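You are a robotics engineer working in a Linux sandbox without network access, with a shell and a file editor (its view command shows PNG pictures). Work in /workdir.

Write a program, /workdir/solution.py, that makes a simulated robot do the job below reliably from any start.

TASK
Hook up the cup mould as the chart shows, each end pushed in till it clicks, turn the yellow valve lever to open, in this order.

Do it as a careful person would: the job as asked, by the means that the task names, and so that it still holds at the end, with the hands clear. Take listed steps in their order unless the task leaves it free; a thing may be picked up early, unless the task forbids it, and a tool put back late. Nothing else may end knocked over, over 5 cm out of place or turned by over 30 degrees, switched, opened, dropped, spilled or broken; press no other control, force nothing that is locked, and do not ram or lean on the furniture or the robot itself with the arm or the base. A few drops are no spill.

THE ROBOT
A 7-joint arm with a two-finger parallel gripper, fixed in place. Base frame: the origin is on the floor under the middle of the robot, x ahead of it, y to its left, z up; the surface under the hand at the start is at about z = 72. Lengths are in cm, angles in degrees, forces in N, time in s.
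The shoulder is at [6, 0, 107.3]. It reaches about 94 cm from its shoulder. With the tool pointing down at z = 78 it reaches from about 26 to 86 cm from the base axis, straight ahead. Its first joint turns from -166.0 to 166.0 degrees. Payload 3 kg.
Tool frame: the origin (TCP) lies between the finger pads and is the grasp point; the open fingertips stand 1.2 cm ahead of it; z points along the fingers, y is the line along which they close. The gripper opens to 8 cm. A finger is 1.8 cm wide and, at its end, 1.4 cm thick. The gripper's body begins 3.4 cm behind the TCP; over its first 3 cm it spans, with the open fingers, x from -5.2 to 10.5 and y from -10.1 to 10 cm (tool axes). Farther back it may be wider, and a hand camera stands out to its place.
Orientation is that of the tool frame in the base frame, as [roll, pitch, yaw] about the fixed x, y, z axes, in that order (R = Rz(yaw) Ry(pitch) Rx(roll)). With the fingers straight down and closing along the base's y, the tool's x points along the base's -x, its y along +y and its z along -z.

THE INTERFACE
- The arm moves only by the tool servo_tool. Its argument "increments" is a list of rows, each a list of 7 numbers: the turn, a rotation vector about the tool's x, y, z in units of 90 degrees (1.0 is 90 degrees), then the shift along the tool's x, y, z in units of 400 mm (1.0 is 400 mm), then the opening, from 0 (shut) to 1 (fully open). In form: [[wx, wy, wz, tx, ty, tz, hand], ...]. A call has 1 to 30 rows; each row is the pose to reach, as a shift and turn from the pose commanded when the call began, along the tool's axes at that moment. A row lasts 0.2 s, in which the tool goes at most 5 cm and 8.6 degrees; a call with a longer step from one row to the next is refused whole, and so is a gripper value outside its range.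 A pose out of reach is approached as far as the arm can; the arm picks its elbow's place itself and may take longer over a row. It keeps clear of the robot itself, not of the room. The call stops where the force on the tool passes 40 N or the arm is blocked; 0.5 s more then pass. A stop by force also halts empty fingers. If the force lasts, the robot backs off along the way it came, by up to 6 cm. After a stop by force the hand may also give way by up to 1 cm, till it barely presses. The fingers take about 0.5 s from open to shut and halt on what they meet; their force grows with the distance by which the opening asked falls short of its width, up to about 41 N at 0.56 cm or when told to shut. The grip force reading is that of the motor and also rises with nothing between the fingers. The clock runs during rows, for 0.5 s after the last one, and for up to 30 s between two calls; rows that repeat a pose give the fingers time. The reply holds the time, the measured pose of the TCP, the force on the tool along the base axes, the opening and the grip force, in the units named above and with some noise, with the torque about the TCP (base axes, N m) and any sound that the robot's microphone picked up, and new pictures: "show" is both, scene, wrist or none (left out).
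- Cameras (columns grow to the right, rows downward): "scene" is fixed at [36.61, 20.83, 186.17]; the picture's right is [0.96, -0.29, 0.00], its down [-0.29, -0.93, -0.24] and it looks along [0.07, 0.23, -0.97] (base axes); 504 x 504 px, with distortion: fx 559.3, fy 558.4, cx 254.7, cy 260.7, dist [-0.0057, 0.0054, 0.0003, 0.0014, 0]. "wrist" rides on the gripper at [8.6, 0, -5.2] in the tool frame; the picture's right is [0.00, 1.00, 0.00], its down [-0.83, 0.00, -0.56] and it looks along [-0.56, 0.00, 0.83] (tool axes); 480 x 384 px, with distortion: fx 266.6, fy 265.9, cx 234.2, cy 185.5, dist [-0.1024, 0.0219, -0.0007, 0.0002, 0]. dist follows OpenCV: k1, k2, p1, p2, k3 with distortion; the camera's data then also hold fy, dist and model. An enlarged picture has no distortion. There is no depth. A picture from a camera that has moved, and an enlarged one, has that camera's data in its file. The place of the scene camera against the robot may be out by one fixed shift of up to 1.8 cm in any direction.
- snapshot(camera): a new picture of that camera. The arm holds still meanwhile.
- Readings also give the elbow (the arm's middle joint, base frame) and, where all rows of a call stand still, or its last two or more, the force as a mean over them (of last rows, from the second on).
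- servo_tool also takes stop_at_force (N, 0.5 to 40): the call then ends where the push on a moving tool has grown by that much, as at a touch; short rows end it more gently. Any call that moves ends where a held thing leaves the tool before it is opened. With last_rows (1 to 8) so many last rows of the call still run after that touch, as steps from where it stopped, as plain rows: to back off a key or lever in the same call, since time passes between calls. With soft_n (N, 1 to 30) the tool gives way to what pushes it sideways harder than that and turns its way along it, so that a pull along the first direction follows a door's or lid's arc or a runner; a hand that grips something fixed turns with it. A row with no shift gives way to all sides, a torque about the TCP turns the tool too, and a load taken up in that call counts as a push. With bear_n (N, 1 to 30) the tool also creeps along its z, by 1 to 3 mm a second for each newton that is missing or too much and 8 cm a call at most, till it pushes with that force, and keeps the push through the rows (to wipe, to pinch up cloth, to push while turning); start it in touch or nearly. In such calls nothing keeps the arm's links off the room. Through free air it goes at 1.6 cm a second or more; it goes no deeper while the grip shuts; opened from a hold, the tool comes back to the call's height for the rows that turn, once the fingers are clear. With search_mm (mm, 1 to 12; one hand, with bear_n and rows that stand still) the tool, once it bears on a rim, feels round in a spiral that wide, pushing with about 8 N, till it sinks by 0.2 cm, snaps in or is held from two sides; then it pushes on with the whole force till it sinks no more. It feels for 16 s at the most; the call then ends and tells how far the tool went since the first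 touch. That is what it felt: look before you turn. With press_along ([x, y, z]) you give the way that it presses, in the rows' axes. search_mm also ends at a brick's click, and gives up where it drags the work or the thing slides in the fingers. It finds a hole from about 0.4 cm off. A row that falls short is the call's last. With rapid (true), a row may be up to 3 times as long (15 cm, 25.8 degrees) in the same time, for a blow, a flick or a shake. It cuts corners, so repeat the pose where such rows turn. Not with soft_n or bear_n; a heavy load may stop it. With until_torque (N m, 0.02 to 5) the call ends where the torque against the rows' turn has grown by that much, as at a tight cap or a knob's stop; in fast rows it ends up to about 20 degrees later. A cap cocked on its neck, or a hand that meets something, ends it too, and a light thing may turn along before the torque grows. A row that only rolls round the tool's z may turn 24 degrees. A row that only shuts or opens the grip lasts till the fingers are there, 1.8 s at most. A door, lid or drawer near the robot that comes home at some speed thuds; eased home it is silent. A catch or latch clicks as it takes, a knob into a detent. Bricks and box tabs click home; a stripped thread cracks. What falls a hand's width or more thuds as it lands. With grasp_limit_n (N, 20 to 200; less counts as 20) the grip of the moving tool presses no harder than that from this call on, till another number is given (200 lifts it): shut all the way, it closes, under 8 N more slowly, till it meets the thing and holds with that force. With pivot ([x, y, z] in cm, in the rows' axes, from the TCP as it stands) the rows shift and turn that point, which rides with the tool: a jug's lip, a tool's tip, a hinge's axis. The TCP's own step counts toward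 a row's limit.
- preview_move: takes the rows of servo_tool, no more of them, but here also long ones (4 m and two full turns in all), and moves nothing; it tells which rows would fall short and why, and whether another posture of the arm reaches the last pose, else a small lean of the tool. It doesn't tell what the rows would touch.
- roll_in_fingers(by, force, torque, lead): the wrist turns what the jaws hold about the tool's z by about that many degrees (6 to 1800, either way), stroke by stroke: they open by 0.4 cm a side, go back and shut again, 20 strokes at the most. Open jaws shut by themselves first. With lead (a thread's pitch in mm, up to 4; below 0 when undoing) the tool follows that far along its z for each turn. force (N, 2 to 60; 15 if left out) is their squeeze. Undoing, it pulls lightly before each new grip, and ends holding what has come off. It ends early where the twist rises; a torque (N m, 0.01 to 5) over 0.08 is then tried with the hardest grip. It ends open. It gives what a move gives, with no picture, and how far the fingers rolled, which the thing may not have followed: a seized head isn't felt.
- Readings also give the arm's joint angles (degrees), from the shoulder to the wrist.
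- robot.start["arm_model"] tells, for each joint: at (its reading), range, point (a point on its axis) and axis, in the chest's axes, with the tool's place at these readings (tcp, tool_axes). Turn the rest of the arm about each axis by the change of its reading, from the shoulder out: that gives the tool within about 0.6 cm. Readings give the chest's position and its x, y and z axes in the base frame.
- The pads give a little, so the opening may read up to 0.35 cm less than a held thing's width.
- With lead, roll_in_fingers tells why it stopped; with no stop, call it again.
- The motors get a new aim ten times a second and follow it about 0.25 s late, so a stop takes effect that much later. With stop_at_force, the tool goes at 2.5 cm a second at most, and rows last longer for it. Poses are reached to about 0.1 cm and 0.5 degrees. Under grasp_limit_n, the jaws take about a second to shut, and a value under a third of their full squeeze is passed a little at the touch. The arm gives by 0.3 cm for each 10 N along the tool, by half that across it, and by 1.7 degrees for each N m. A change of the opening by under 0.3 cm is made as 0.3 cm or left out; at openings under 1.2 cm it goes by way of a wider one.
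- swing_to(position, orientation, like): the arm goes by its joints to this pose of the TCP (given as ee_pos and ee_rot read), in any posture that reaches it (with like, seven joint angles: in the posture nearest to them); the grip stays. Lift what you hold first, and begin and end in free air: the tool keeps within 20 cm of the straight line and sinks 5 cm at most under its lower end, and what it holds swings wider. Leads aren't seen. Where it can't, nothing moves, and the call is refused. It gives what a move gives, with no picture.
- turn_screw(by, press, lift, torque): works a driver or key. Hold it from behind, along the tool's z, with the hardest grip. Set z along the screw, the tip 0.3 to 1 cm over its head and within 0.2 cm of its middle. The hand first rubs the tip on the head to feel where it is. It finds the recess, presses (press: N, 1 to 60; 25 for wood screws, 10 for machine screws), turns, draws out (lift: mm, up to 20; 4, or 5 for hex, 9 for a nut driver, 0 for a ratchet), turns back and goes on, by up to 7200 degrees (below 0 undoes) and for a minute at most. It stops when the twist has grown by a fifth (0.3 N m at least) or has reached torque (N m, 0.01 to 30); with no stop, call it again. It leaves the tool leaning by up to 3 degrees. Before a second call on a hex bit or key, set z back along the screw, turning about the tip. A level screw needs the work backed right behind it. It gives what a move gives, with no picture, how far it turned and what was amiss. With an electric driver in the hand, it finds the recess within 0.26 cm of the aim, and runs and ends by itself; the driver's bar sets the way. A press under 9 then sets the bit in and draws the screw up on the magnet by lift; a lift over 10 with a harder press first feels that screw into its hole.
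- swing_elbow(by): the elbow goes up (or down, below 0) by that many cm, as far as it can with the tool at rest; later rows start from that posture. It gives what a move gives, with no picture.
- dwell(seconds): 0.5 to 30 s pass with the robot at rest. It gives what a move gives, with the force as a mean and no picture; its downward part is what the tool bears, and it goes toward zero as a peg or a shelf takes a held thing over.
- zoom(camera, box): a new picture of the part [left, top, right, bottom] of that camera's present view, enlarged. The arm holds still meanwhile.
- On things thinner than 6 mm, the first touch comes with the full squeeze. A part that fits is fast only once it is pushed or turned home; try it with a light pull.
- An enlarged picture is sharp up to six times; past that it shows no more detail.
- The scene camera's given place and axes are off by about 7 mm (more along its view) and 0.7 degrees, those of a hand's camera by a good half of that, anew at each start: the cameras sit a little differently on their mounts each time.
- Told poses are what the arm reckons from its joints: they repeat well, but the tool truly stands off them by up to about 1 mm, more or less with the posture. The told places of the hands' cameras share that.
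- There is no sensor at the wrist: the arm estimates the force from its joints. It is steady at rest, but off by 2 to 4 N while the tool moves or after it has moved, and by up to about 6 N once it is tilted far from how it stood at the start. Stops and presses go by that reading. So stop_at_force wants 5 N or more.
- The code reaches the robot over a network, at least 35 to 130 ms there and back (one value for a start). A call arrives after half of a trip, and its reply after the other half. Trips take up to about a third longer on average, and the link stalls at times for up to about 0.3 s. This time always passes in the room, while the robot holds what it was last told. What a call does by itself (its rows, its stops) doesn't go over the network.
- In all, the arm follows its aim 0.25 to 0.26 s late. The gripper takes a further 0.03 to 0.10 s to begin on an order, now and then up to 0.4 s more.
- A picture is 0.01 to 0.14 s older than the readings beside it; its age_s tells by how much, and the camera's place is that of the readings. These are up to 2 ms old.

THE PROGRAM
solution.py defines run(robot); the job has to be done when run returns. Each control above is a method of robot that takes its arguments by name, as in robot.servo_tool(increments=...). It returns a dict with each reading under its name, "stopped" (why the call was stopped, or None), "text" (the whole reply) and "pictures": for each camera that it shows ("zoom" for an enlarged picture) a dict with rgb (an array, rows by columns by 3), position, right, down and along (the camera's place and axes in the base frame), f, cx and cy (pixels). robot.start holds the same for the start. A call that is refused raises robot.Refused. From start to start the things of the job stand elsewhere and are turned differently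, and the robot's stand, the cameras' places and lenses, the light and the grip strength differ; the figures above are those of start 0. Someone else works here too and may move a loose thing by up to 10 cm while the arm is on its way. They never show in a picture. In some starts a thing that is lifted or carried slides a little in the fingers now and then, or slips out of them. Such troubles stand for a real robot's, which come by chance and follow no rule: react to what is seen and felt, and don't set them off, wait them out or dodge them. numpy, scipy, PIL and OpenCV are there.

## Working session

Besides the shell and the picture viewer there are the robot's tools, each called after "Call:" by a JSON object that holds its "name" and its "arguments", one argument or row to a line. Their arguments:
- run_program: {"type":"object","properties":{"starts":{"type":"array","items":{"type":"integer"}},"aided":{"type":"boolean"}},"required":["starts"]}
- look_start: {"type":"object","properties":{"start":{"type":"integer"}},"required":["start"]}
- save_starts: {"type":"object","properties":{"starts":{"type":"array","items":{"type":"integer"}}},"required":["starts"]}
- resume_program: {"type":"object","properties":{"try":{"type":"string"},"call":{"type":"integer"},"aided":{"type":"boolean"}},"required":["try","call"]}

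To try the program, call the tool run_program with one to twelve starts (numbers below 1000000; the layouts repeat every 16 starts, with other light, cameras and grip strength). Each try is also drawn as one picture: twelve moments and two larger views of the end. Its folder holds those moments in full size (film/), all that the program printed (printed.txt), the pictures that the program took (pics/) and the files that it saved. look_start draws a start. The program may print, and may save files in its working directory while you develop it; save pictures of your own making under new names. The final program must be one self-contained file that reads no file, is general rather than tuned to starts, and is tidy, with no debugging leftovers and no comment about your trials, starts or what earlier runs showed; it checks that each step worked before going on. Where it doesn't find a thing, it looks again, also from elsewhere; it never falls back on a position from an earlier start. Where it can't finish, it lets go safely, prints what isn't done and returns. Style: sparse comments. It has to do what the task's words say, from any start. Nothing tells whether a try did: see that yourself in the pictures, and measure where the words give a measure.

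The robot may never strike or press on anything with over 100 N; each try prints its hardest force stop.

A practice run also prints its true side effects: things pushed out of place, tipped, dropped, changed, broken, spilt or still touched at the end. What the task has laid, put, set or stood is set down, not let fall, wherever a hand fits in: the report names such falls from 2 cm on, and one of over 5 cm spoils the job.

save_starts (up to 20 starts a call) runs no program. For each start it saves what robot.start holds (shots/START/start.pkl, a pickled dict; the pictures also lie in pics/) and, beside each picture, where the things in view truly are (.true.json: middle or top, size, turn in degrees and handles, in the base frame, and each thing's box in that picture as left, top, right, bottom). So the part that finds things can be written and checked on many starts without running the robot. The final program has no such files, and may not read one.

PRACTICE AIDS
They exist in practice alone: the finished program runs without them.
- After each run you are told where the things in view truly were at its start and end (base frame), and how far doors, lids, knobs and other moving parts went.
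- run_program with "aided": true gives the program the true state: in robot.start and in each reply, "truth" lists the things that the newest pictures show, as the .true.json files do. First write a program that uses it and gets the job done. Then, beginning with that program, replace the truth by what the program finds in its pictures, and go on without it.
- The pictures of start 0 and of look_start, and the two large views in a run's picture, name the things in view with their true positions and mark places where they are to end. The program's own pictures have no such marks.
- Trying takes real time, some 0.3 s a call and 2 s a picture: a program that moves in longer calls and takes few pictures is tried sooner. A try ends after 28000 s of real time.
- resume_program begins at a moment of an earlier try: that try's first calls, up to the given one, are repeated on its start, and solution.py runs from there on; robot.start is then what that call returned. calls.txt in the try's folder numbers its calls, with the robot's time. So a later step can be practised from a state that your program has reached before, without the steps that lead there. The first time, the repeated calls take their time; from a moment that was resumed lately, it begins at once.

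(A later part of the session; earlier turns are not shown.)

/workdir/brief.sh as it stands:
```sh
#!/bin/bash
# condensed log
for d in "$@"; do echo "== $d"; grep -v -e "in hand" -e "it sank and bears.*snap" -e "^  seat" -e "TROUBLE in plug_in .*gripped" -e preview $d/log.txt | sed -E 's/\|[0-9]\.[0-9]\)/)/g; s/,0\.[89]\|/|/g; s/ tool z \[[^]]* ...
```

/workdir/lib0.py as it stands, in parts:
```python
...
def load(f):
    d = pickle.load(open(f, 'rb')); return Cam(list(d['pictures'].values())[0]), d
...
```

View /workdir/runs/020_start0/film.png

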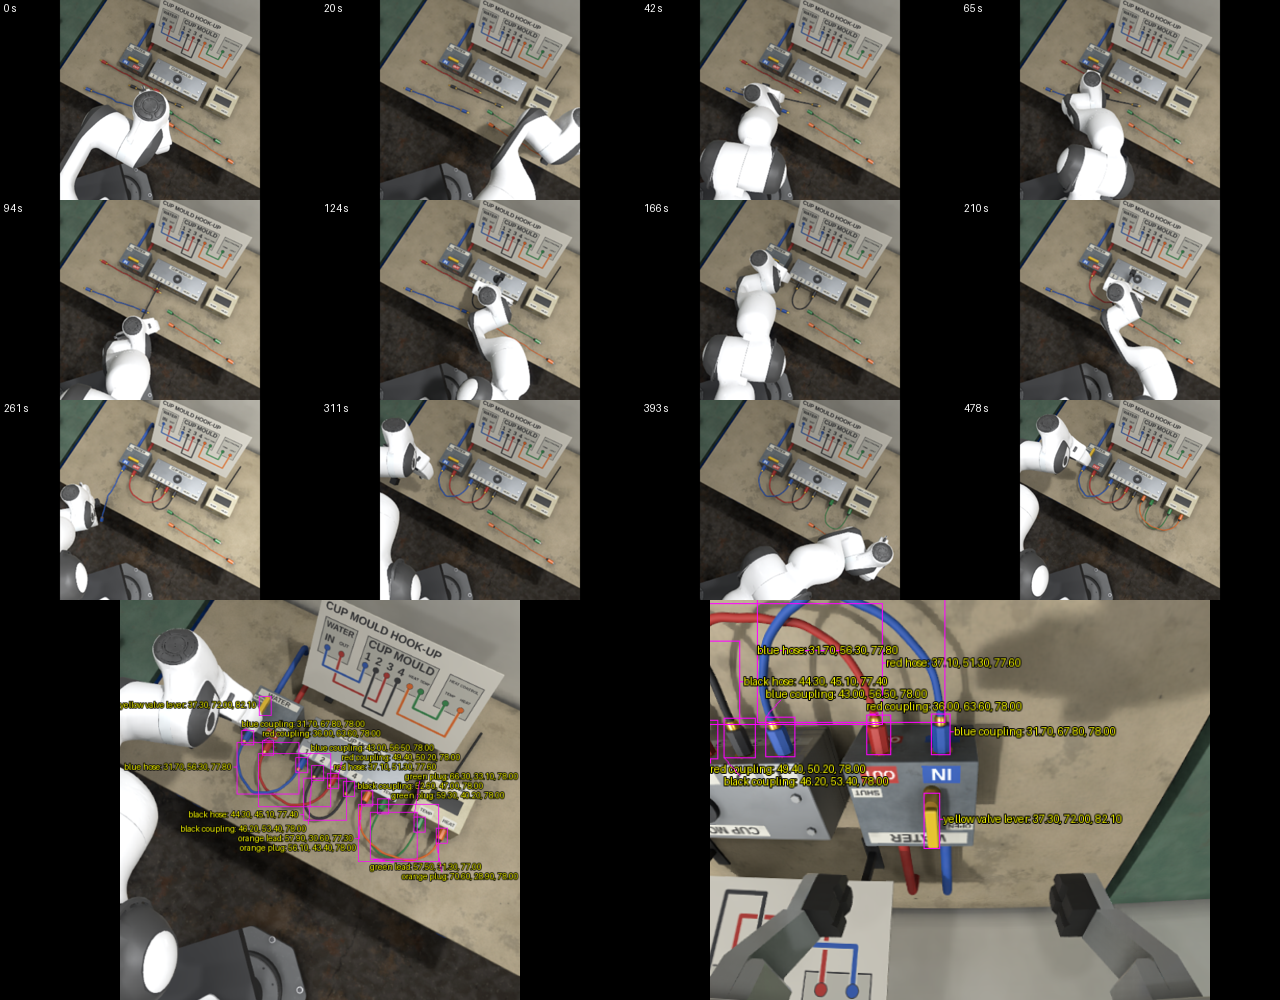

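```bash
cd /workdir; W=170 ./brief.sh runs/020_start0; grep -h "in hand" runs/020_start*/log.txt | sed 's/.*fit ERR/fit/' | tr '\n' ';'; grep seat runs/020_start0/log.txt
```

```text
== runs/020_start0
#10 bench True [35.68 70.45 72.05] [ 0.11 0.01 -0.51 0.07 -0.07 -0.17] shoulder [ 28.73 -70.84 35.25] {'black': [3, 5], 'red': [1, 4], 'blue': [0, 2], 'green': [7, 8], 'o
#16 t25 survey black (33,-8|3) (7,-10|-176); red (19,-6|-1) (-14,-6|178); blue (-13,-23|-173) (19,-19|7); green (30,-13|175) (59,-16|-4); orange (68,-21|-4) (34,-19|175)
 #22 took black [ 6.71 -10.42 0.85] h-175 p-0 s0.65 ERR mm [ 0 -1 0] deg 2 held [0. 1. 0.] w 2.67 q [49, 45, 12, 110, -46, 14, 50]
 shifted black for black to [ 6.64 -16.83 6.48]
#33 t52 survey black (32,-9|13) (6,-15|-167); red (19,-6|-0) (-14,-6|179); blue (-13,-23|-173) (19,-19|7); green (59,-15|-4) (30,-13|175); orange (68,-21|-5) (34,-19|177)
 #39 took black [ 5.94 -15.47 0.85] h-166 p-0 s0.68 ERR mm [-1 -1 1] deg 2 held [-0.98 0. 0.21] w 1.58 q [28, 51, 35, 112, -31, 28, -69]
 #44 push black 19.5 True off [0.05 0.09 0.03]
#51 t92 hanging black (19,-30,-1.9|-90) [ 19.36 -29.66 -1.92] h-90 p-35 s3.60ERR mm [ 0 -1 2] deg 2
 #57 took black [ 19.36 -29.66 -1.94] h-90 p-36 s0.89 ERR mm [ 1 -1 2] deg 3 held [0.93 0. 0.37] w 1.58 q [26, 38, 20, 135, -114, 12, 109]
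 #62 push black 28.5 True off [ 0.04 -0.05 0.16]
 #65 swing_elbow {'by': 40} ['out of reach, approached as far as the arm can: row 1'] F [0.7, 0.7, -0.9] w 2.67 q [24, 36, 18, 117, -40, 13, -150]
#72 t139 survey red (-14,-6|179) (19,-6|-0); blue (-13,-23|-173) (19,-19|7); green (59,-16|-3) (30,-13|176); orange (68,-21|-4) (34,-19|175)
 #78 took red [-14.23 -5.52 0.85] h179 p-0 s0.85 ERR mm [0 0 1] deg 0 held [-0.98 0. 0.21] w 1.58 q [58, 72, 29, 63, -24, 45, -50]
 #83 push red 5.0 True off [0.05 0.01 0.01]
#90 t177 hanging red (5,-33,-7.9|-90) [ 5.03 -33.38 -7.9 ] h-90 p-57 s4.04ERR mm [0 0 1] deg 1
 #96 took red [ 5.02 -33.37 -7.98] h-90 p-58 s1.00 ERR mm [1 0 1] deg 1 held [0.93 0. 0.37] w 1.58 q [1, 85, 52, 140, -155, 74, 115]
 #101 push red 24.0 True off [ 0.04 -0.11 0.01]
 #104 swing_elbow {'by': 40} ['out of reach, approached as far as the arm can: row 1'] F [0.2, 0.5, -0.8] w 2.67 q [37, 34, 9, 118, -35, 8, -148]
#111 t227 survey blue (-13,-23|-173) (19,-19|7); green (30,-13|176) (59,-16|-3); orange (68,-21|-4) (34,-19|176)
 #117 took blue [-13.53 -22.78 0.85] h-173 p-0 s0.88 ERR mm [-1 0 1] deg 0 held [-0.98 0. 0.21] w 1.55 q [74, 46, 11, 108, 7, 21, -66]
 #122 push blue -1.0 True off [0.02 0.13 0.05]
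#129 t265 hanging blue (-1,-33,-6.8|-90) [ -0.94 -33.1 -6.84] h-90 p-53 s4.08ERR mm [ 0 -1 2] deg 2
 #135 took blue [ -0.94 -33.1 -6.92] h-90 p-53 s1.00 ERR mm [ 0 -1 1] deg 2 held [0.93 0. 0.37] w 1.58 q [13, 82, 56, 133, -141, 71, 118]
 #140 push blue 15.0 True off [ 0.06 -0.09 -0. ]
 #143 swing_elbow {'by': 40} ['out of reach, approached as far as the arm can: row 1'] F [-0.3, -0.2, -0.9] w 2.67 q [47, 35, 8, 115, -38, 12, -136]
#150 t316 survey green (30,-13|176) (59,-16|-3); orange (68,-21|-3) (34,-19|176)
 #156 took green [ 58.73 -15.55 0.85] h-4 p-0 s0.94 ERR mm [0 0 0] deg 0 held [-0.98 0. 0.21] w 1.55 q [47, 50, -28, 109, 23, 24, 58]
 #161 push green 48.0 True off [ 0.08 -0.06 0. ]
#170 t351 survey green (32,-25|-152); orange (68,-21|-4) (34,-19|176)
 #176 took green [ 31.62 -24.78 0.85] h-151 p-0 s0.96 ERR mm [-1 -1 0] deg 2 held [-0.98 0. 0.21] w 1.61 q [34, 30, 6, 136, 19, 22, -143]
 #181 push green 38.0 True off [ 0.08 0.23 -0.07]
#190 t388 survey orange (34,-19|176) (68,-21|-4)
 #196 took orange [ 68.33 -21.43 0.85] h-3 p-0 s0.93 ERR mm [-1 0 1] deg 3 held [-0.98 0. 0.21] w 1.58 q [38, 50, -28, 109, 28, 22, 43]
 #201 push orange 54.0 True off [ 0.06 -0.07 0.03]
#210 t424 survey orange (30,-22|-174)
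 #216 took orange [ 29.75 -22.46 0.85] h-174 p-0 s0.89 ERR mm [0 0 0] deg 1 held [-0.98 0. 0.21] w 1.58 q [39, 32, 4, 133, 30, 20, -128]
 #220 push orange 33.5 True off [ 0.08 0.06 -0.02]
#231 check [0, 1, 2, 3, 4, 5, 6, 7, 8, 9]
#235 lever -20
#243 lever 89
fit mm [-4  0  1] deg 2 | prior ERR mm [-1  0 -1] deg 2;fit mm [ 0 -1 -1] deg 5 | prior ERR mm [ 1  0 -2] deg 3;fit mm [-2  0  0] deg 0 | prior ERR mm [0 0 0] deg 2;fit mm [-3 -1  1] deg 4 | prior ERR mm [-1  0 -1] deg 0;fit mm [-3  0  1] deg 1 | prior ERR mm [-1  0  0] deg 0;fit mm [-4 -1  1] deg 1 | prior ERR mm [-1  0 -1] deg 0;fit mm [-3  0  1] deg 3 | prior ERR mm [-1  0  0] deg 2;fit mm [-4  0  1] deg 1 | prior ERR mm [-2  0  0] deg 0;fit mm [-1  1  0] deg 2 | prior ERR mm [ 0  1 -1] deg 3;fit mm [-2  0 -1] deg 2 | prior ERR mm [0 0 0] deg 2;fit mm [2 0 0] deg 3 | prior ERR mm [0 0 1] deg 2;fit mm [-1  0  1] deg 4 | prior ERR mm [ 0  0 -1] deg 0;fit mm [-2  1  1] deg 1 | prior ERR mm [ 0  0 -1] deg 3;fit mm [-1  0  1] deg 3 | prior ERR mm [-1  0  0] deg 1;fit mm [-1  0  1] deg 2 | prior ERR mm [0 0 1] deg 2;fit mm [-2  0  1] deg 2 | prior ERR mm [0 0 0] deg 0;fit mm [-3  1  1] deg 1 | prior ERR mm [0 1 1] deg 0;fit mm [-3  1  1] deg 1 | prior ERR mm [-1  1  0] deg 0;fit mm [-2  0  1] deg 2 | prior ERR mm [0 0 0] deg 5;fit mm [-2  1  2] deg 0 | prior ERR mm [0 0 0] deg 0;  seat black [19.45 -4.71  6.01] h89 p-2 s0.77
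  seat black [28.53 -4.67  5.98] h90 p-3 s0.78
  seat red [ 4.99 -4.65  5.99] h91 p-1 s1.00
  seat red [23.99 -4.68  6.01] h89 p-2 s0.99
  seat blue [-1.01 -4.65  6.  ] h91 p-1 s0.93
  seat blue [14.99 -4.67  6.09] h89 p-2 s0.95
  seat green [38.02 -4.67  6.04] h90 p0 s1.00
  seat green [48.04 -4.68  6.03] h90 p-0 s0.99
  seat orange [33.52 -4.56  6.18] h90 p3 s1.00
  seat orange [54.05 -4.55  6.04] h90 p1 s1.00
```

Call:
{"name": "run_program", "arguments": {
  "starts": [1,2,3,6,8,13],
  "aided": true
}}

```text
start 1: the program ran to its end; ended at 482 s after 258 calls; force stops 1, the hardest at 40 N; side effects: none; picture: runs/021_start1/film.png
truly, at the start (base frame, cm): red hose middle [77.6, 11.2, 72.5]; red coupling middle [77.4, 28.0, 72.8], turned -157.0 degrees; red coupling middle [78.5, -5.5, 72.8], turned -174.0 degrees; blue hose middle [64.8, 11.3, 72.5]; blue coupling middle [62.9, 27.5, 72.8], turned -115.0 degrees; blue coupling middle [66.7, -4.9, 72.8], turned 149.0 degrees; black hose middle [69.9, -6.8, 72.6]; black coupling middle [66.7, 6.1, 72.8], turned 14.0 degrees; black coupling middle [73.5, -19.6, 72.8], turned 15.0 degrees; green lead middle [69.2, -26.4, 72.5]; green plug middle [69.7, -12.1, 72.8], turned -174.0 degrees; green plug middle [68.7, -40.6, 72.8], turned 7.0 degrees; orange lead middle [63.7, -33.0, 72.4]; orange plug middle [63.0, -15.7, 72.8], turned 0.0 degrees; orange plug middle [64.5, -50.3, 72.8], turned 9.0 degrees; yellow valve lever middle [85.1, 17.3, 82.1], turned to 0.0 degrees (shut 0.0, open 90.0)
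truly, at the end (base frame, cm): red hose middle [72.5, 5.0, 77.6]; red coupling middle [80.4, 14.5, 78.0], turned 106.0 degrees; red coupling middle [80.4, -4.5, 78.0], turned -47.0 degrees; blue hose middle [72.3, 12.4, 77.8]; blue coupling middle [80.4, 20.5, 78.0], turned 117.0 degrees; blue coupling middle [80.4, 4.5, 78.0], turned -2.0 degrees; black hose middle [73.2, -4.4, 77.4]; black coupling middle [80.4, 0.0, 78.0], turned -91.0 degrees; black coupling middle [80.4, -9.0, 78.0], turned 91.0 degrees; green lead middle [72.8, -23.7, 77.0]; green plug middle [80.3, -18.5, 78.0], turned 90.0 degrees; green plug middle [80.3, -28.5, 78.0], turned -62.0 degrees; orange lead middle [72.6, -24.3, 77.1]; orange plug middle [80.4, -14.0, 78.0], turned 90.0 degrees; orange plug middle [80.4, -34.5, 78.0], turned -126.0 degrees; yellow valve lever middle [87.3, 19.5, 82.1], turned to 90.0 degrees (shut 0.0, open 90.0)
truly, parts that move: yellow valve lever turns from 0 (shut) to 90 (open) degrees: 0 at the start, 0 to 90 on the way, 90 at the end
all hooked up and the valve is open

start 2: the program ran to its end; ended at 1018 s after 935 calls; force stops 0; side effects: none; picture: runs/021_start2/film.png
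truly, at the start (base frame, cm): red hose middle [20.8, 54.6, 72.5]; red coupling middle [9.1, 66.6, 72.8], turned 106.0 degrees; red coupling middle [32.5, 42.5, 72.8], turned -41.0 degrees; blue hose middle [16.2, 50.4, 72.5]; blue coupling middle [4.3, 61.7, 72.8], turned -155.0 degrees; blue coupling middle [28.0, 39.2, 72.8], turned -89.0 degrees; black hose middle [46.8, 41.8, 72.6]; black coupling middle [36.6, 50.3, 72.8], turned 24.0 degrees; black coupling middle [56.0, 32.3, 72.8], turned 73.0 degrees; green lead middle [49.9, 24.7, 72.6]; green plug middle [36.9, 30.2, 72.8], turned -109.0 degrees; green plug middle [61.7, 16.7, 72.8], turned -128.0 degrees; orange lead middle [53.7, 14.6, 72.4]; orange plug middle [41.6, 26.9, 72.8], turned -125.0 degrees; orange plug middle [65.7, 2.1, 72.8], turned 92.0 degrees; yellow valve lever middle [33.8, 65.3, 82.1], turned to 0.0 degrees (shut 0.0, open 90.0)
truly, at the end (base frame, cm): red hose middle [33.6, 47.7, 77.7]; red coupling middle [32.5, 60.0, 78.0], turned 149.0 degrees; red coupling middle [45.9, 46.6, 78.0], turned -45.0 degrees; blue hose middle [16.2, 50.4, 72.5]; blue coupling middle [4.3, 61.7, 72.8], turned -155.0 degrees; blue coupling middle [28.0, 39.2, 72.8], turned -89.0 degrees; black hose middle [40.8, 41.5, 77.5]; black coupling middle [49.1, 43.4, 78.0], turned -13.0 degrees; black coupling middle [42.7, 49.8, 78.0], turned -87.0 degrees; green lead middle [49.3, 23.8, 72.6]; green plug middle [36.7, 30.5, 72.8], turned -121.0 degrees; green plug middle [61.7, 16.8, 72.8], turned -120.0 degrees; orange lead middle [54.4, 27.1, 77.0]; orange plug middle [52.6, 39.9, 78.0], turned 135.0 degrees; yellow valve lever middle [33.8, 65.3, 82.1], turned to 0.0 degrees (shut 0.0, open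 90.0)
truly, parts that move: yellow valve lever turns from 0 (shut) to 90 (open) degrees: 0 at the start, 0 to 0 on the way, 0 at the end
e blue plug
again: there is no way to move the green line
again: there is no way to move the green line
again: there is no way to move the green line
again: there is no way to move the green line
again: there is no way to move the green line
again: there is no way to move the green line
again: there is no way to move the green line
again: there is no way to move the green line
again: there is no way to move the green line
again: there is no way to move the orange line
again: there is no way to move the orange line
again: there is no way to move the orange line
again: there is no way to move the orange line
again: there is no way to move the orange line
again: there is no way to move the orange line
again: there is no way to move the orange line
again: there is no way to move the orange line
again: there is no way to move the orange line
again: no free black plug was found
again: no free black plug was found
again: no free black plug was found
again: no free black plug was found
again: no free black plug was found
again: no free black plug was found
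again: no free black plug was found
again: no free black plug was found
again: no free black plug was found
again: no free red plug was found
again: no free red plug was found
again: no free red plug was found
again: no free red plug was found
again: no free red plug was found
again: no free red plug was found
again: no free red plug was found
again: no free red plug was found
again: no free red plug was found
again: there is no way to move the blue line
again: there is no way to move the blue line
again: there is no way to move the blue line
again: there is no way to move the blue line
again: there is no way to move the blue line
again: there is no way to move the blue line
again: there is no way to move the blue line
again: there is no way to move the blue line
again: there is no way to move the blue line
again: there is no way to move the green line
again: there is no way to move the green line
again: there is no way to move the green line
again: there is no way to move the green line
again: there is no way to move the green line
again: there is no way to move the green line
again: there is no way to move the green line
again: there is no way to move the green line
again: there is no way to move the green line
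again: there is no way to move the orange line
again: there is no way to move the orange line
again: the hand didn't get over the orange plug
not hooked up: black, red, blue, green
the valve isn't open

start 3: the program ran to its end; ended at 868 s after 540 calls; force stops 0; side effects: none; picture: runs/021_start3/film.png
truly, at the start (base frame, cm): red hose middle [25.3, 49.8, 72.5]; red coupling middle [15.3, 63.3, 72.8], turned -164.0 degrees; red coupling middle [36.1, 36.9, 72.8], turned -137.0 degrees; blue hose middle [17.2, 47.6, 72.5]; blue coupling middle [5.4, 58.7, 72.8], turned -154.0 degrees; blue coupling middle [29.1, 36.4, 72.8], turned -89.0 degrees; black hose middle [38.9, 41.7, 72.6]; black coupling middle [32.4, 53.2, 72.8], turned -128.0 degrees; black coupling middle [45.5, 30.1, 72.8], turned 110.0 degrees; green lead middle [49.6, 30.3, 72.5]; green plug middle [40.6, 41.3, 72.8], turned 18.0 degrees; green plug middle [58.7, 19.4, 72.8], turned 60.0 degrees; orange lead middle [49.6, 20.8, 72.4]; orange plug middle [34.1, 28.5, 72.8], turned 60.0 degrees; orange plug middle [65.0, 13.0, 72.8], turned 70.0 degrees; yellow valve lever middle [30.3, 61.8, 82.1], turned to 0.0 degrees (shut 0.0, open 90.0)
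truly, at the end (base frame, cm): red hose middle [17.7, 45.2, 74.0]; red coupling middle [28.9, 56.5, 78.0], turned 157.0 degrees; blue hose middle [24.7, 49.3, 77.0]; blue coupling middle [24.7, 60.7, 78.0], turned -86.0 degrees; blue coupling middle [35.9, 49.5, 78.0], turned 134.0 degrees; black hose middle [37.2, 38.0, 77.5]; black coupling middle [45.5, 39.9, 77.9], turned -165.0 degrees; black coupling middle [39.1, 46.3, 78.0], turned 144.0 degrees; green lead middle [50.5, 24.1, 77.2]; green plug middle [52.2, 33.1, 78.0], turned 134.0 degrees; green plug middle [59.3, 26.1, 78.0], turned -42.0 degrees; orange lead middle [50.8, 23.6, 76.8]; orange plug middle [63.6, 21.9, 78.0], turned -109.0 degrees; orange plug middle [49.1, 36.4, 78.0], turned 136.0 degrees; yellow valve lever middle [30.3, 61.8, 82.1], turned to 0.0 degrees (shut 0.0, open 90.0)
truly, parts that move: yellow valve lever turns from 0 (shut) to 90 (open) degrees: 0 at the start, 0 to 0 on the way, 0 at the end
again: the hand didn't get over the red plug
again: the hand didn't get over the blue plug
again: there is no way to move the red line
again: there is no way to move the green line
again: there is no way to move the green line
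again: there is no way to move the red line
again: there is no way to move the red line
again: there is no way to move the red line
again: there is no way to move the red line
again: the hand didn't get over the blue plug
again: the hand didn't get over the blue plug
again: the green plug wasn't gripped
again: a plug slipped out of the fingers
again: the hand didn't get over the red plug
again: the hand didn't get over the red plug
again: the hand didn't get over the red plug
again: the hand didn't get over the red plug
again: the hand didn't get over the red plug
again: the hand didn't get over the red plug
again: the hand didn't get over the red plug
again: the hand didn't get over the red plug
again: the hand didn't get over the red plug
not hooked up: red
the valve isn't open

start 6: the program ran to its end; ended at 545 s after 356 calls; force stops 0; side effects: none; picture: runs/021_start6/film.png
truly, at the start (base frame, cm): red hose middle [27.4, 54.4, 72.5]; red coupling middle [18.1, 68.4, 72.8], turned 15.0 degrees; red coupling middle [36.7, 40.4, 72.8], turned 72.0 degrees; blue hose middle [30.2, 46.2, 72.5]; blue coupling middle [19.7, 58.6, 72.8], turned -98.0 degrees; blue coupling middle [39.8, 33.0, 72.8], turned 107.0 degrees; black hose middle [18.6, 61.2, 72.8]; black coupling middle [7.5, 68.5, 72.8], turned 58.0 degrees; black coupling middle [29.8, 54.1, 72.9], turned 55.0 degrees; green lead middle [55.3, 31.0, 72.5]; green plug middle [45.6, 41.5, 72.8], turned -2.0 degrees; green plug middle [65.0, 20.5, 72.8], turned 98.0 degrees; orange lead middle [64.0, 25.6, 72.4]; orange plug middle [53.0, 38.9, 72.8], turned -29.0 degrees; orange plug middle [76.0, 13.2, 72.8], turned 146.0 degrees; yellow valve lever middle [37.3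, 61.8, 82.1], turned to 0.0 degrees (shut 0.0, open 90.0)
truly, at the end (base frame, cm): red hose middle [37.2, 44.2, 77.5]; red coupling middle [36.0, 56.5, 78.0], turned 173.0 degrees; red coupling middle [49.4, 43.1, 78.0], turned 134.0 degrees; blue hose middle [31.6, 49.3, 77.8]; blue coupling middle [31.7, 60.7, 78.0], turned 157.0 degrees; blue coupling middle [43.0, 49.4, 78.0], turned -44.0 degrees; black hose middle [44.3, 38.0, 77.4]; black coupling middle [46.2, 46.3, 78.0], turned -46.0 degrees; black coupling middle [52.6, 39.9, 78.0], turned 135.0 degrees; green lead middle [57.5, 24.2, 77.1]; green plug middle [59.3, 33.2, 78.0], turned 136.0 degrees; green plug middle [66.3, 26.1, 78.0], turned -25.0 degrees; orange lead middle [57.9, 23.6, 77.3]; orange plug middle [56.1, 36.3, 78.0], turned -10.0 degrees; orange plug middle [70.6, 21.9, 78.0], turned -171.0 degrees; yellow valve lever middle [37.3, 65.0, 82.1], turned to 90.0 degrees (shut 0.0, open 90.0)
truly, parts that move: yellow valve lever turns from 0 (shut) to 90 (open) degrees: 0 at the start, 0 to 90 on the way, 90 at the end
again: the hand didn't get over the red plug
again: there is no way to move the blue line
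again: the hand didn't get over the blue plug
again: there is no way to move the orange line
again: there is no way to move the green line
again: there is no way to move the orange line
again: there is no way to move the green line
again: the hand didn't get over the blue plug
all hooked up and the valve is open

start 8: the program ran to its end; ended at 806 s after 463 calls; force stops 2, the hardest at 43 N; side effects: none; picture: runs/021_start8/film.png
truly, at the start (base frame, cm): red hose middle [30.6, 47.3, 72.9]; red coupling middle [24.2, 62.8, 72.8], turned 89.0 degrees; red coupling middle [35.2, 31.1, 72.9], turned -76.0 degrees; blue hose middle [33.6, 42.1, 72.5]; blue coupling middle [20.5, 51.8, 72.8], turned -79.0 degrees; blue coupling middle [47.1, 33.0, 72.8], turned -135.0 degrees; black hose middle [37.3, 32.6, 73.4]; black coupling middle [24.4, 35.6, 72.9], turned -102.0 degrees; black coupling middle [49.6, 27.8, 72.9], turned -113.0 degrees; green lead middle [52.9, 14.9, 72.5]; green plug middle [44.1, 26.1, 72.8], turned -26.0 degrees; green plug middle [61.4, 3.5, 72.8], turned -54.0 degrees; orange lead middle [62.8, 4.8, 72.4]; orange plug middle [49.4, 15.7, 72.8], turned 41.0 degrees; orange plug middle [76.2, -6.1, 72.8], turned 75.0 degrees; yellow valve lever middle [37.3, 54.7, 82.1], turned to 0.0 degrees (shut 0.0, open 90.0)
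truly, at the end (base frame, cm): red hose middle [26.2, 36.8, 73.9]; red coupling middle [35.8, 49.2, 78.0], turned 140.0 degrees; red coupling middle [22.0, 32.5, 66.3], turned 159.0 degrees; blue hose middle [31.8, 42.2, 77.5]; blue coupling middle [31.7, 53.7, 78.0], turned -128.0 degrees; blue coupling middle [43.0, 42.4, 78.0], turned 135.0 degrees; black hose middle [44.3, 30.9, 77.9]; black coupling middle [46.2, 39.2, 78.0], turned 134.0 degrees; black coupling middle [52.6, 32.8, 78.0], turned -45.0 degrees; green lead middle [57.6, 17.1, 77.0]; green plug middle [59.3, 26.1, 78.0], turned 138.0 degrees; green plug middle [66.3, 19.0, 78.0], turned -15.0 degrees; orange lead middle [57.9, 16.5, 77.2]; orange plug middle [56.1, 29.3, 78.0], turned 135.0 degrees; orange plug middle [70.6, 14.8, 78.0], turned -1.0 degrees; yellow valve lever middle [37.3, 54.7, 82.1], turned to 0.0 degrees (shut 0.0, open 90.0)
truly, parts that move: yellow valve lever turns from 0 (shut) to 90 (open) degrees: 0 at the start, 0 to 0 on the way, 0 at the end
again: the red plug didn't go in
again: the red plug is no longer where it was
again: there is no way to move the red line
again: no free red plug was found
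again: the red plug is no longer where it was
again: there is no way to move the red line
again: no free red plug was found
again: the red plug is no longer where it was
again: there is no way to move the red line
again: the blue plug wasn't gripped
again: no free red plug was found
again: the red plug is no longer where it was
again: there is no way to move the red line
again: no free red plug was found
again: the red plug is no longer where it was
again: there is no way to move the red line
again: no free red plug was found
again: the red plug is no longer where it was
again: there is no way to move the red line
not hooked up: red
the valve isn't open

start 13: the program ran to its end; ended at 511 s after 277 calls; force stops 0; side effects: none; picture: runs/021_start13/film.png
truly, at the start (base frame, cm): red hose middle [33.3, 61.4, 72.5]; red coupling middle [22.7, 74.5, 72.8], turned 101.0 degrees; red coupling middle [43.9, 48.4, 72.8], turned -46.0 degrees; blue hose middle [31.2, 55.0, 72.5]; blue coupling middle [20.3, 67.2, 72.8], turned -159.0 degrees; blue coupling middle [42.0, 42.8, 72.8], turned -94.0 degrees; black hose middle [52.9, 45.7, 72.6]; black coupling middle [44.1, 55.7, 72.8], turned -48.0 degrees; black coupling middle [61.7, 35.7, 72.8], turned 131.0 degrees; green lead middle [62.8, 30.0, 72.6]; green plug middle [52.2, 39.5, 72.8], turned 10.0 degrees; green plug middle [72.9, 20.0, 72.9], turned -47.0 degrees; orange lead middle [67.5, 25.2, 72.4]; orange plug middle [52.4, 33.5, 72.8], turned -18.0 degrees; orange plug middle [82.7, 16.8, 72.8], turned 134.0 degrees; yellow valve lever middle [44.4, 68.8, 82.1], turned to 0.0 degrees (shut 0.0, open 90.0)
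truly, at the end (base frame, cm): red hose middle [44.2, 51.3, 77.3]; red coupling middle [56.5, 50.2, 78.0], turned -30.0 degrees; red coupling middle [43.1, 63.5, 78.0], turned 164.0 degrees; blue hose middle [38.8, 56.3, 77.6]; blue coupling middle [38.8, 67.8, 78.0], turned 155.0 degrees; blue coupling middle [50.1, 56.5, 78.0], turned -49.0 degrees; black hose middle [51.3, 45.2, 77.1]; black coupling middle [53.3, 53.3, 78.0], turned -167.0 degrees; black coupling middle [59.6, 46.9, 77.9], turned -130.0 degrees; green lead middle [64.7, 31.2, 76.9]; green plug middle [66.4, 40.2, 78.0], turned 136.0 degrees; green plug middle [73.4, 33.1, 78.0], turned -89.0 degrees; orange lead middle [64.9, 30.6, 77.1]; orange plug middle [63.1, 43.3, 77.9], turned 142.0 degrees; orange plug middle [77.7, 28.9, 78.0], turned -14.0 degrees; yellow valve lever middle [44.4, 72.0, 82.1], turned to 90.0 degrees (shut 0.0, open 90.0)
truly, parts that move: yellow valve lever turns from 0 (shut) to 90 (open) degrees: 0 at the start, 0 to 90 on the way, 90 at the end
all hooked up and the valve is open
```

```bash
cd /workdir; W=200 ./brief.sh runs/021_start2 | grep -v "TROUBLE in plug_in" | head -42; grep -n preview runs/021_start2/log.txt | cut -c1-150 | awk '{$1="";print}' | sort | uniq -c | sort -rn | head -8
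```

```text
== runs/021_start2
#10 bench True [32.17 66.75 72.06] [-0.15 0.34 -0.66 -0.14 -0.37 -0.02] shoulder [ 28.54 -65.77 35.24] {'black': [3, 5], 'red': [1, 4], 'blue': [0, 2], 'green': [7, 8], 'orange': [6, 9]}
#16 t27 survey black (15,-9|-169) (41,-8|-6); red (17,-17|-0) (-16,-16|179); blue (17,-22|2) (-16,-23|-178); green (29,-23|-155) (56,-15|8); orange (69,-22|-1) (35,-22|-179)
 #22 took black [41.2 -7.64 0.85] h-5 p0 s0.71 ERR mm [ 0 -2 0] deg 3 held [-0. -1. -0.] w 2.68 q [32, 42, -8, 123, -48, -15, 36]
 shifted black for black to [ 60.24 -11.82 6.1 ]
#33 t56 survey black (35,-6|172) (61,-9,0.7|-7); red (17,-17|-0) (-16,-16|179); blue (-16,-23|-179) (17,-22|1); green (29,-23|-155) (56,-15|7); orange (69,-22|-2) (35,-22|-179)
 #39 took black [60.96 -9.51 0.85] h-9 p-0 s0.69 ERR mm [0 0 1] deg 0 held [-0.98 0. 0.21] w 1.58 q [3, 48, 15, 101, -42, 34, 102]
 #44 push black 19.5 True off [-0.06 0.08 -0.01]
#51 t93 hanging black (19,-30,-2.0|-90) [ 19.48 -29.6 -2. ] h-90 p-36 s3.94ERR mm [ 1 -1 2] deg 2
 #57 took black [ 19.49 -29.61 -2.03] h-90 p-36 s0.94 ERR mm [ 1 -1 1] deg 1 held [0.93 0. 0.37] w 1.6 q [-85, -44, 142, 154, -40, -32, 61]
 #58 servo_tool {} ['out of reach, approached as far as the arm can: row 4 (row 4: joint 3 at its end (1 is at the shoulder); short by 1.3 cm and 5.0 degrees)'] F [-0.7, -3.0, -1.1] w 1.6 q [-114, -24
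#67 t122 hanging black (20,-30,-1.8|-89) [ 19.69 -29.81 -1.84] h-89 p-32 s3.99ERR mm [ 1 -1 1] deg 1
 #73 took black [ 19.67 -29.81 -1.84] h-89 p-32 s0.94 ERR mm [ 0 -2 1] deg 1 held [0.93 0. 0.37] w 1.6 q [-15, 55, 52, 147, -116, 39, 90]
 #78 push black 28.5 True off [-0.04 0.02 0.12]
 #81 swing_elbow {'by': 40} ['out of reach, approached as far as the arm can: row 1'] F [0.9, -2.2, -1.0] w 2.7 q [24, 30, 14, 127, -47, 5, -143]
#88 t168 survey red (17,-17|-0) (-16,-16|179); blue (17,-22,0.7|2) (-16,-23|-178); green (56,-15|7) (29,-23|-155); orange (35,-22|-179) (69,-22|-1)
 #94 took red [-16.16 -16.37 0.85] h179 p-0 s0.82 ERR mm [1 0 1] deg 1 held [-0.98 0. 0.21] w 1.58 q [53, 56, 33, 101, -38, 27, -29]
 #99 push red 5.0 True off [-0.07 0.08 0.02]
#106 t206 hanging red (5,-33,-8.1|-89) [ 5.17 -33.28 -8.06] h-89 p-58 s4.00ERR mm [1 0 0] deg 2
 #109 servo_tool {} ["out of reach, approached as far as the arm can: row 13 (row 13: the arm would meet the robot's body; short by 1.8 cm and 0.0 degrees)"] F [0.0, -2.2, 0.4] w 7.96 q [-23, -34, 118
 TROUBLE in take the hand didn't get over the red plug
#113 t218 hanging red (5,-33,-8.0|-90) [ 5.2 -33.33 -8.04] h-90 p-57 s4.07ERR mm [ 1 -1 0] deg 1
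 #125 took red [ 5.19 -33.33 -8.04] h-90 p-57 s1.00 ERR mm [ 1 -1 0] deg 1 held [0.87 0. 0.5 ] w 1.67 q [-45, -56, 144, 140, 160, 42, -104]
 #130 push red 24.0 True off [-0.07 -0.03 0.04]
 #133 swing_elbow {'by': 40} ['out of reach, approached as far as the arm can: row 1'] F [1.9, -1.9, 0.3] w 2.68 q [-116, -32, 158, 130, -48, -13, -128]
 #135 servo_tool {} ['out of reach, approached as far as the arm can: row 8 (row 8: joint 5, 6 at its end (1 is at the shoulder); short by 0.7 cm and 4.0 degrees)'] F [0.7, -2.2, -0.1] w 8.0 q [-103, 
 #137 servo_tool {} ['out of reach, approached as far as the arm can: row 1 (row 1: joint 5, 6 at its end (1 is at the shoulder); short by 0.4 cm and 3.0 degrees)'] F [1.0, -2.8, 0.9] w 8.0 q [-102, -
 #139 servo_tool {} ['out of reach, approached as far as the arm can: row 2 (row 2: joint 5, 6 at its end (1 is at the shoulder); short by 2.1 cm and 7.0 degrees)'] F [0.9, -1.9, -2.0] w 8.0 q [-106, 
#140 t259 survey blue (17,-22,0.7|1) (-16,-23,-0.4|-179)
 #143 servo_tool {} ['out of reach, approached as far as the arm can: row 15 (row 15: joint 6, 7 at its end (1 is at the shoulder); short by 0.8 cm and 8.0 degrees)'] F [1.4, -0.5, 0.2] w 8.0 q [-61, 
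 TROUBLE in take the hand didn't get over the blue plug
 TROUBLE in shift the hand didn't get over the blue plug
 #144 servo_tool {} ['out of reach, approached as far as the arm can: row 1 (row 1: joint 6, 7 at its end (1 is at the shoulder); short by 3.4 cm and 5.0 degrees)'] F [2.2, -1.5, -1.2] w 8.0 q [-61, -
 #146 servo_tool {} ['out of reach, approached as far as the arm can: row 1 (row 1: joint 6, 7 at its end (1 is at the shoulder); short by 2.9 cm and 5.0 degrees)'] F [1.8, -2.1, 1.0] w 8.0 q [-62, -3
 #148 servo_tool {} ['out of reach, approached as far as the arm can: row 1 (row 1: joint 6, 7 at its end (1 is at the shoulder); short by 1.0 cm and 1.0 degrees)'] F [1.4, -1.8, -0.4] w 8.0 q [-68, -
#149 t267 survey blue (17,-22,0.7|2) (-16,-24,1.3|-178); green (30,-22|21) (3,-32,-4.2|-159); orange (35,-22|-177) (69,-20,-2.0|3)
 #156 servo_tool {} ['out of reach, approached as far as the arm can: row 2 (row 2: joint 6, 7 at its end (1 is at the shoulder); short by 1.4 cm and 5.0 degrees)'] F [1.6, -0.6, -0.2] w 8.0 q [-65, -
 TROUBLE in take the hand didn't get over the blue plug
 TROUBLE in shift the hand didn't get over the blue plug
 #157 servo_tool {} ['out of reach, approached as far as the arm can: row 1 (row 1: joint 6, 7 at its end (1 is at the shoulder); short by 3.8 cm and 4.0 degrees)'] F [2.6, -3.0, -0.6] w 8.0 q [-65, -
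 #159 servo_tool {} ['out of reach, approached as far as the arm can: row 1 (row 1: joint 6, 7 at its end (1 is at the shoulder); short by 2.5 cm and 5.0 degrees)'] F [1.7, -1.6, 1.2] w 8.0 q [-65, -3
 #161 servo_tool {} ['out of reach, approached as far as the arm can: row 1 (row 1: joint 6, 7 at its end (1 is at the shoulder); short by 3.3 cm and 3.0 degrees)'] F [2.7, -1.6, -0.1] w 8.0 q [-68, -
     15  preview 4 row 1, 2, 3, 4 (row 1: joint 3, 7 at its end (1 is at the shoulder); short by 1.0 cm and 3.0 degrees; another po
      9  preview 4 row 1, 2, 3, 4 (row 1: joint 3, 7 at its end (1 is at the shoulder); short by 1.1 cm and 4.0 degrees; another po
      6  preview 4 row 1, 2, 3, 4 (row 1: joint 6, 7 at its end (1 is at the shoulder); short by 12.5 cm and 36.0 degrees; another
      5  preview 14 row 1, 2, 3, 4, 5, 6, 7, 8, 9, 10, 11, 12, 13, 14 (row 1: joint 6, 7 at its end (1 is at the shoulder); short by
      4  preview 4 row 1 (row 1: joint 6, 7 at its end (1 is at the shoulder); short by 2.0 cm and 5.0 degrees; another posture of
      4  preview 4 row 1 (row 1: joint 6, 7 at its end (1 is at the shoulder); short by 1.8 cm and 5.0 degrees; another posture of
      4  preview 12 row 1, 2, 3, 4, 5, 6, 7, 8, 9, 10, 11, 12 (row 1: joint 6, 7 at its end (1 is at the shoulder); short by 3.4 cm
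      3  preview 7 row 1, 2, 3, 4, 5, 6, 7 (row 1: joint 5, 6, 7 at its end (1 is at the shoulder); short by 1.3 cm and 28.0 degree
```

View /workdir/runs/021_start2/film.png

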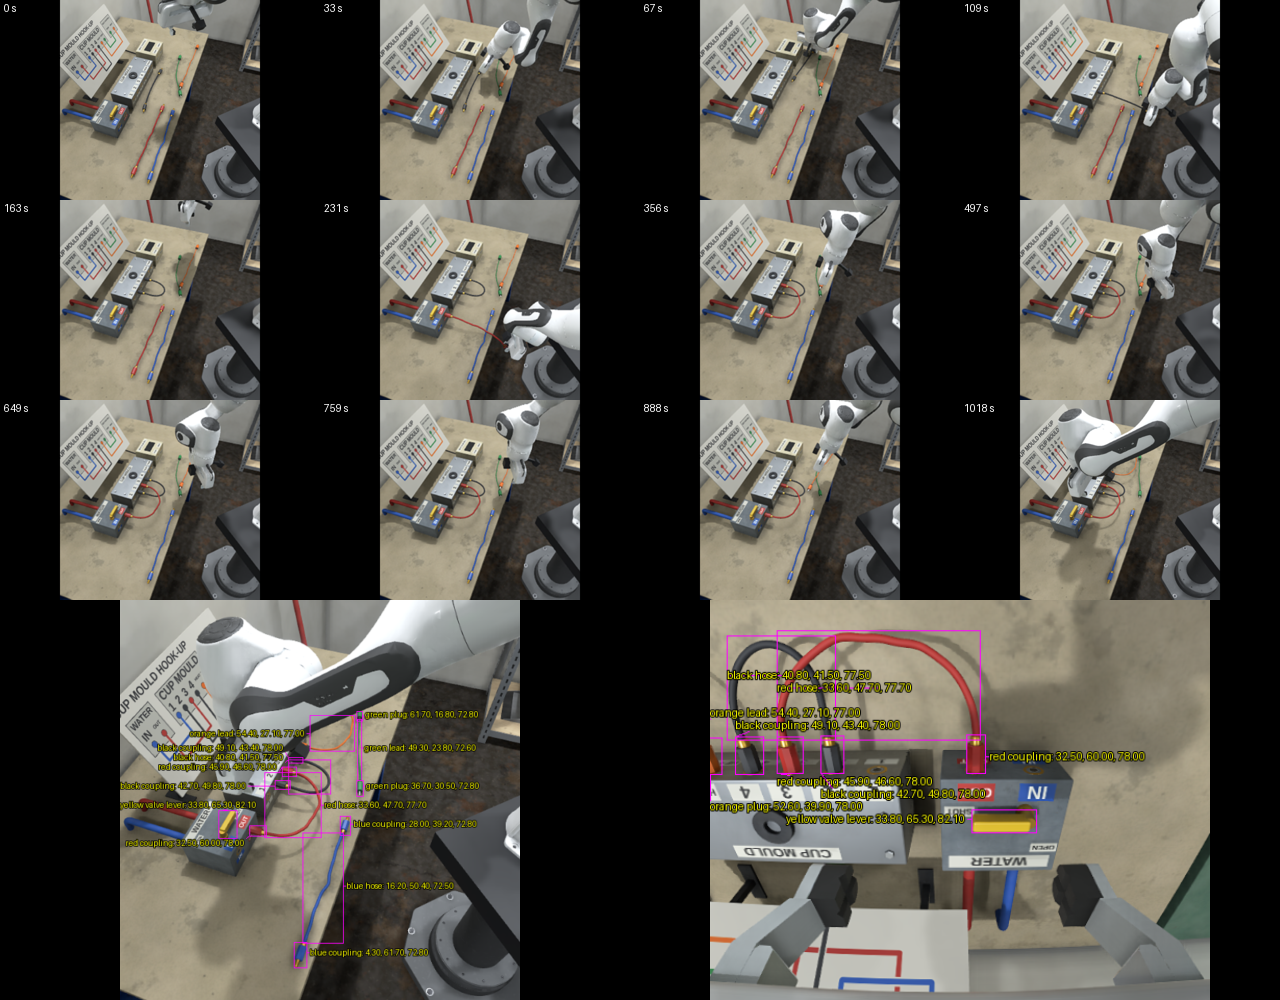

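```bash
cd /workdir && cat kin.py; python - <<'EOF'
import pickle, numpy as np
s = pickle.load(open('shots/0/start.pkl','rb'))
print(s.keys()); m = s['arm_model']; print({k: v for k, v in m.items() if k != 'joints'} if isinstance(m, dict) else m)
for j in (m['joints'] if 'joints' in m else []): print(j)
EOF
for s in 3 6 8; do echo == $s; grep -e "out of reach" -e "servo_tool.*force" runs/021_start$s/log.txt | grep -v swing_elbow | sed -E 's/out of reach, approached as far as the arm can//; s/\(1 is at the shoulder\)//; s/F \[.*\] w/w/' | cut -c1-190 | head -7; done
```

```text
import numpy as np
from scipy.spatial.transform import Rotation as Rot
class Kin:
    def __init__(s, start):
        m = start['arm_model']; c = np.array(start['chest position'], float)
        s.q0 = np.radians(m['at']); s.lim = np.radians(m['range'])
        s.pt = np.array(m['point']) + c; s.ax = np.array(m['axis']); s.ax /= np.linalg.norm(s.ax, axis=1)[:, None]
        s.tcp = np.array(m['tcp']) + c; s.R0 = np.array(m['tool_axes']).T
    def fk(s, q):
        R = np.eye(3); t = np.zeros(3); P = []; A = []
        for Rj, p, a in zip(Rot.from_rotvec(s.ax * (q - s.q0)[:, None]).as_matrix(), s.pt, s.ax):
            P.append(R @ p + t); A.append(R @ a)
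            t = t + R @ (p - Rj @ p); R = R @ Rj
        return R @ s.tcp + t, R @ s.R0, np.array(P), np.array(A)
    def ik(s, p, R, q, n=80, margin=0.25):
        q = q.copy(); mid = s.lim.mean(1)
        for i in range(n):
            x, M, P, A = s.fk(q)
            e = np.r_[(p - x) / 30, Rot.from_matrix(R @ M.T).as_rotvec()]
            J = np.vstack([np.cross(A, x - P).T / 30, A.T])
            Ji = J.T @ np.linalg.inv(J @ J.T + 1e-3 * np.eye(6))
            g = np.maximum(s.lim[:, 0] + margin - q, 0) - np.maximum(q - s.lim[:, 1] + margin, 0); g[2] -= 0.03 * q[2]
            dq = Ji @ e + (np.eye(7) - np.linalg.pinv(J) @ J) @ g * (1.5 if i < n - 8 else 0)
            q = np.clip(q + dq * min(1, 0.3 / (np.abs(dq).max() + 1e-9)), s.lim[:, 0], s.lim[:, 1])
        return q, np.linalg.norm(e), np.degrees(np.minimum(q - s.lim[:, 0], s.lim[:, 1] - q).min())
dict_keys(['stopped', 'text', 'clock', 'ee_pos', 'ee_rot', 'ft_force', 'wrist_torque', 'gripper_width', 'grip_force', 'joint angles', 'elbow', 'chest position', 'chest axes', 'pictures', 'arm_model'])
{'at': [42.71, -20.73, 1.25, 133.6, 0.49, 67.1, 43.67], 'range': [[-164.0, 164.0], [-99.0, 99.0], [-164.0, 164.0], [6.0, 174.0], [-164.0, 164.0], [-33.0, 179.0], [-209.0, 119.0]], 'point': [[6.0, 0.0, 0.0], [6.0, 0.0, 0.0], [-2.22, -7.59, 29.55], [3.33, -2.22, 32.47], [31.18, 24.48, 25.15], [31.18, 24.48, 25.15], [37.54, 30.57, 14.45]], 'axis': [[0.0, 0.0, 1.0], [-0.6783, 0.7348, 0.0], [-0.2601, -0.2401, 0.9353], [-0.6931, 0.7208, -0.0077], [0.6662, 0.6365, -0.3888], [-0.6908, 0.7231, 0.0002], [0.0002, 0.0004, -1.0]], 'slides': [False, False, False, False, False, False, False], 'tcp': [37.55, 30.57, 4.45], 'tool_axes': [[-1.0, -0.0003, -0.0001], [-0.0003, 1.0, 0.0004], [0.0002, 0.0004, -1.0]]}
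== 3
   #69 servo_tool {}  [': row 11 (row 11: joint 3, 6 at its end ; short by 1.2 cm and 7.0 degrees)'] w 7.99 q [-136, -24, 164, 111, -160, -33, 33]
   #71 servo_tool {}  [': row 1 (row 1: joint 3, 6 at its end ; short by 0.7 cm and 5.0 degrees)'] w 7.99 q [-135, -24, 163, 111, -160, -32, 34]
   #73 servo_tool {}  [': row 1 (row 1: joint 3, 5, 6 at its end ; short by 1.7 cm and 5.0 degrees)'] w 7.99 q [-133, -24, 162, 111, -160, -33, 37]
   #76 servo_tool {}  [': row 15 (row 15: joint 6, 7 at its end ; short by 1.1 cm and 8.0 degrees)'] w 7.99 q [-78, -34, 116, 131, -115, -32, 119]
   #77 servo_tool {}  [': row 1 (row 1: joint 6, 7 at its end ; short by 3.6 cm and 4.0 degrees)'] w 7.99 q [-78, -34, 115, 131, -115, -32, 119]
   #79 servo_tool {}  [': row 1 (row 1: joint 6, 7 at its end ; short by 3.2 cm and 6.0 degrees)'] w 7.99 q [-78, -34, 115, 131, -115, -33, 119]
   #81 servo_tool {}  [': row 1 (row 1: joint 6, 7 at its end ; short by 2.2 cm and 2.0 degrees)'] w 7.99 q [-82, -32, 116, 131, -118, -33, 118]
== 6
   #76 servo_tool {}  [': row 15 (row 15: joint 6 at its end ; short by 2.2 cm and 0.0 degrees)'] w 8.0 q [-45, -36, 139, 169, 1, -33, 57]
   #101 servo_tool {}  [': row 9 (row 9: joint 5, 6 at its end ; short by 0.7 cm and 4.0 degrees)'] w 7.98 q [-109, -32, 158, 100, -164, -33, 51]
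   #103 servo_tool {}  [': row 1 (row 1: joint 5, 6 at its end ; short by 0.4 cm and 3.0 degrees)'] w 7.98 q [-109, -32, 158, 101, -163, -33, 52]
   #105 servo_tool {}  [': row 1 (row 1: joint 5, 6 at its end ; short by 1.1 cm and 3.0 degrees)'] w 7.98 q [-110, -31, 156, 102, -162, -33, 54]
   #123 servo_tool {}  [': row 1 (row 1: joint 5, 6 at its end ; short by 0.6 cm and 3.0 degrees)'] w 7.98 q [-111, -30, 159, 102, -165, -33, 60]
   #125 servo_tool {}  [': row 1 (row 1: joint 5, 6 at its end ; short by 0.5 cm and 3.0 degrees)'] w 7.98 q [-110, -30, 158, 103, -164, -33, 61]
   #127 servo_tool {}  [': row 1 (row 1: joint 5, 6 at its end ; short by 0.9 cm and 2.0 degrees)'] w 7.98 q [-112, -29, 157, 104, -162, -33, 62]
== 8
   #127 servo_tool {} stopped in row 5: the force on the tool passed its limit at 43 N (the readings are from after the stop); the c [] w 1.66 q [-62, -7, 113, 162, -10, 20, 31]
   #128 servo_tool {} stopped in row 6: the force on the tool passed its limit at 43 N (the readings are from after the stop); the c [] w 1.66 q [-57, -10, 111, 160, -2, 20, 53]
   #130 servo_tool {'stop_at_force': 10} stopped in row 7: the force on the tool changed by as much as was asked; the commanded pose now lies on the ro [] w 1.66 q [-53, -45, 145, 147, -36, 
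   #241 servo_tool {}  [": row 1 (row 1: the arm would meet the robot's body; short by 1.0 cm and 1.0 degrees)"] w 4.38 q [-35, -38, 136, 155, -35, 6, 113]
   #242 servo_tool {'stop_at_force': 10}  [": row 5 (row 5: the arm would meet the robot's body; short by 0.4 cm and 0.0 degrees)"] w 4.38 q [-38, -43, 137, 153, -41, 2, 118]
```

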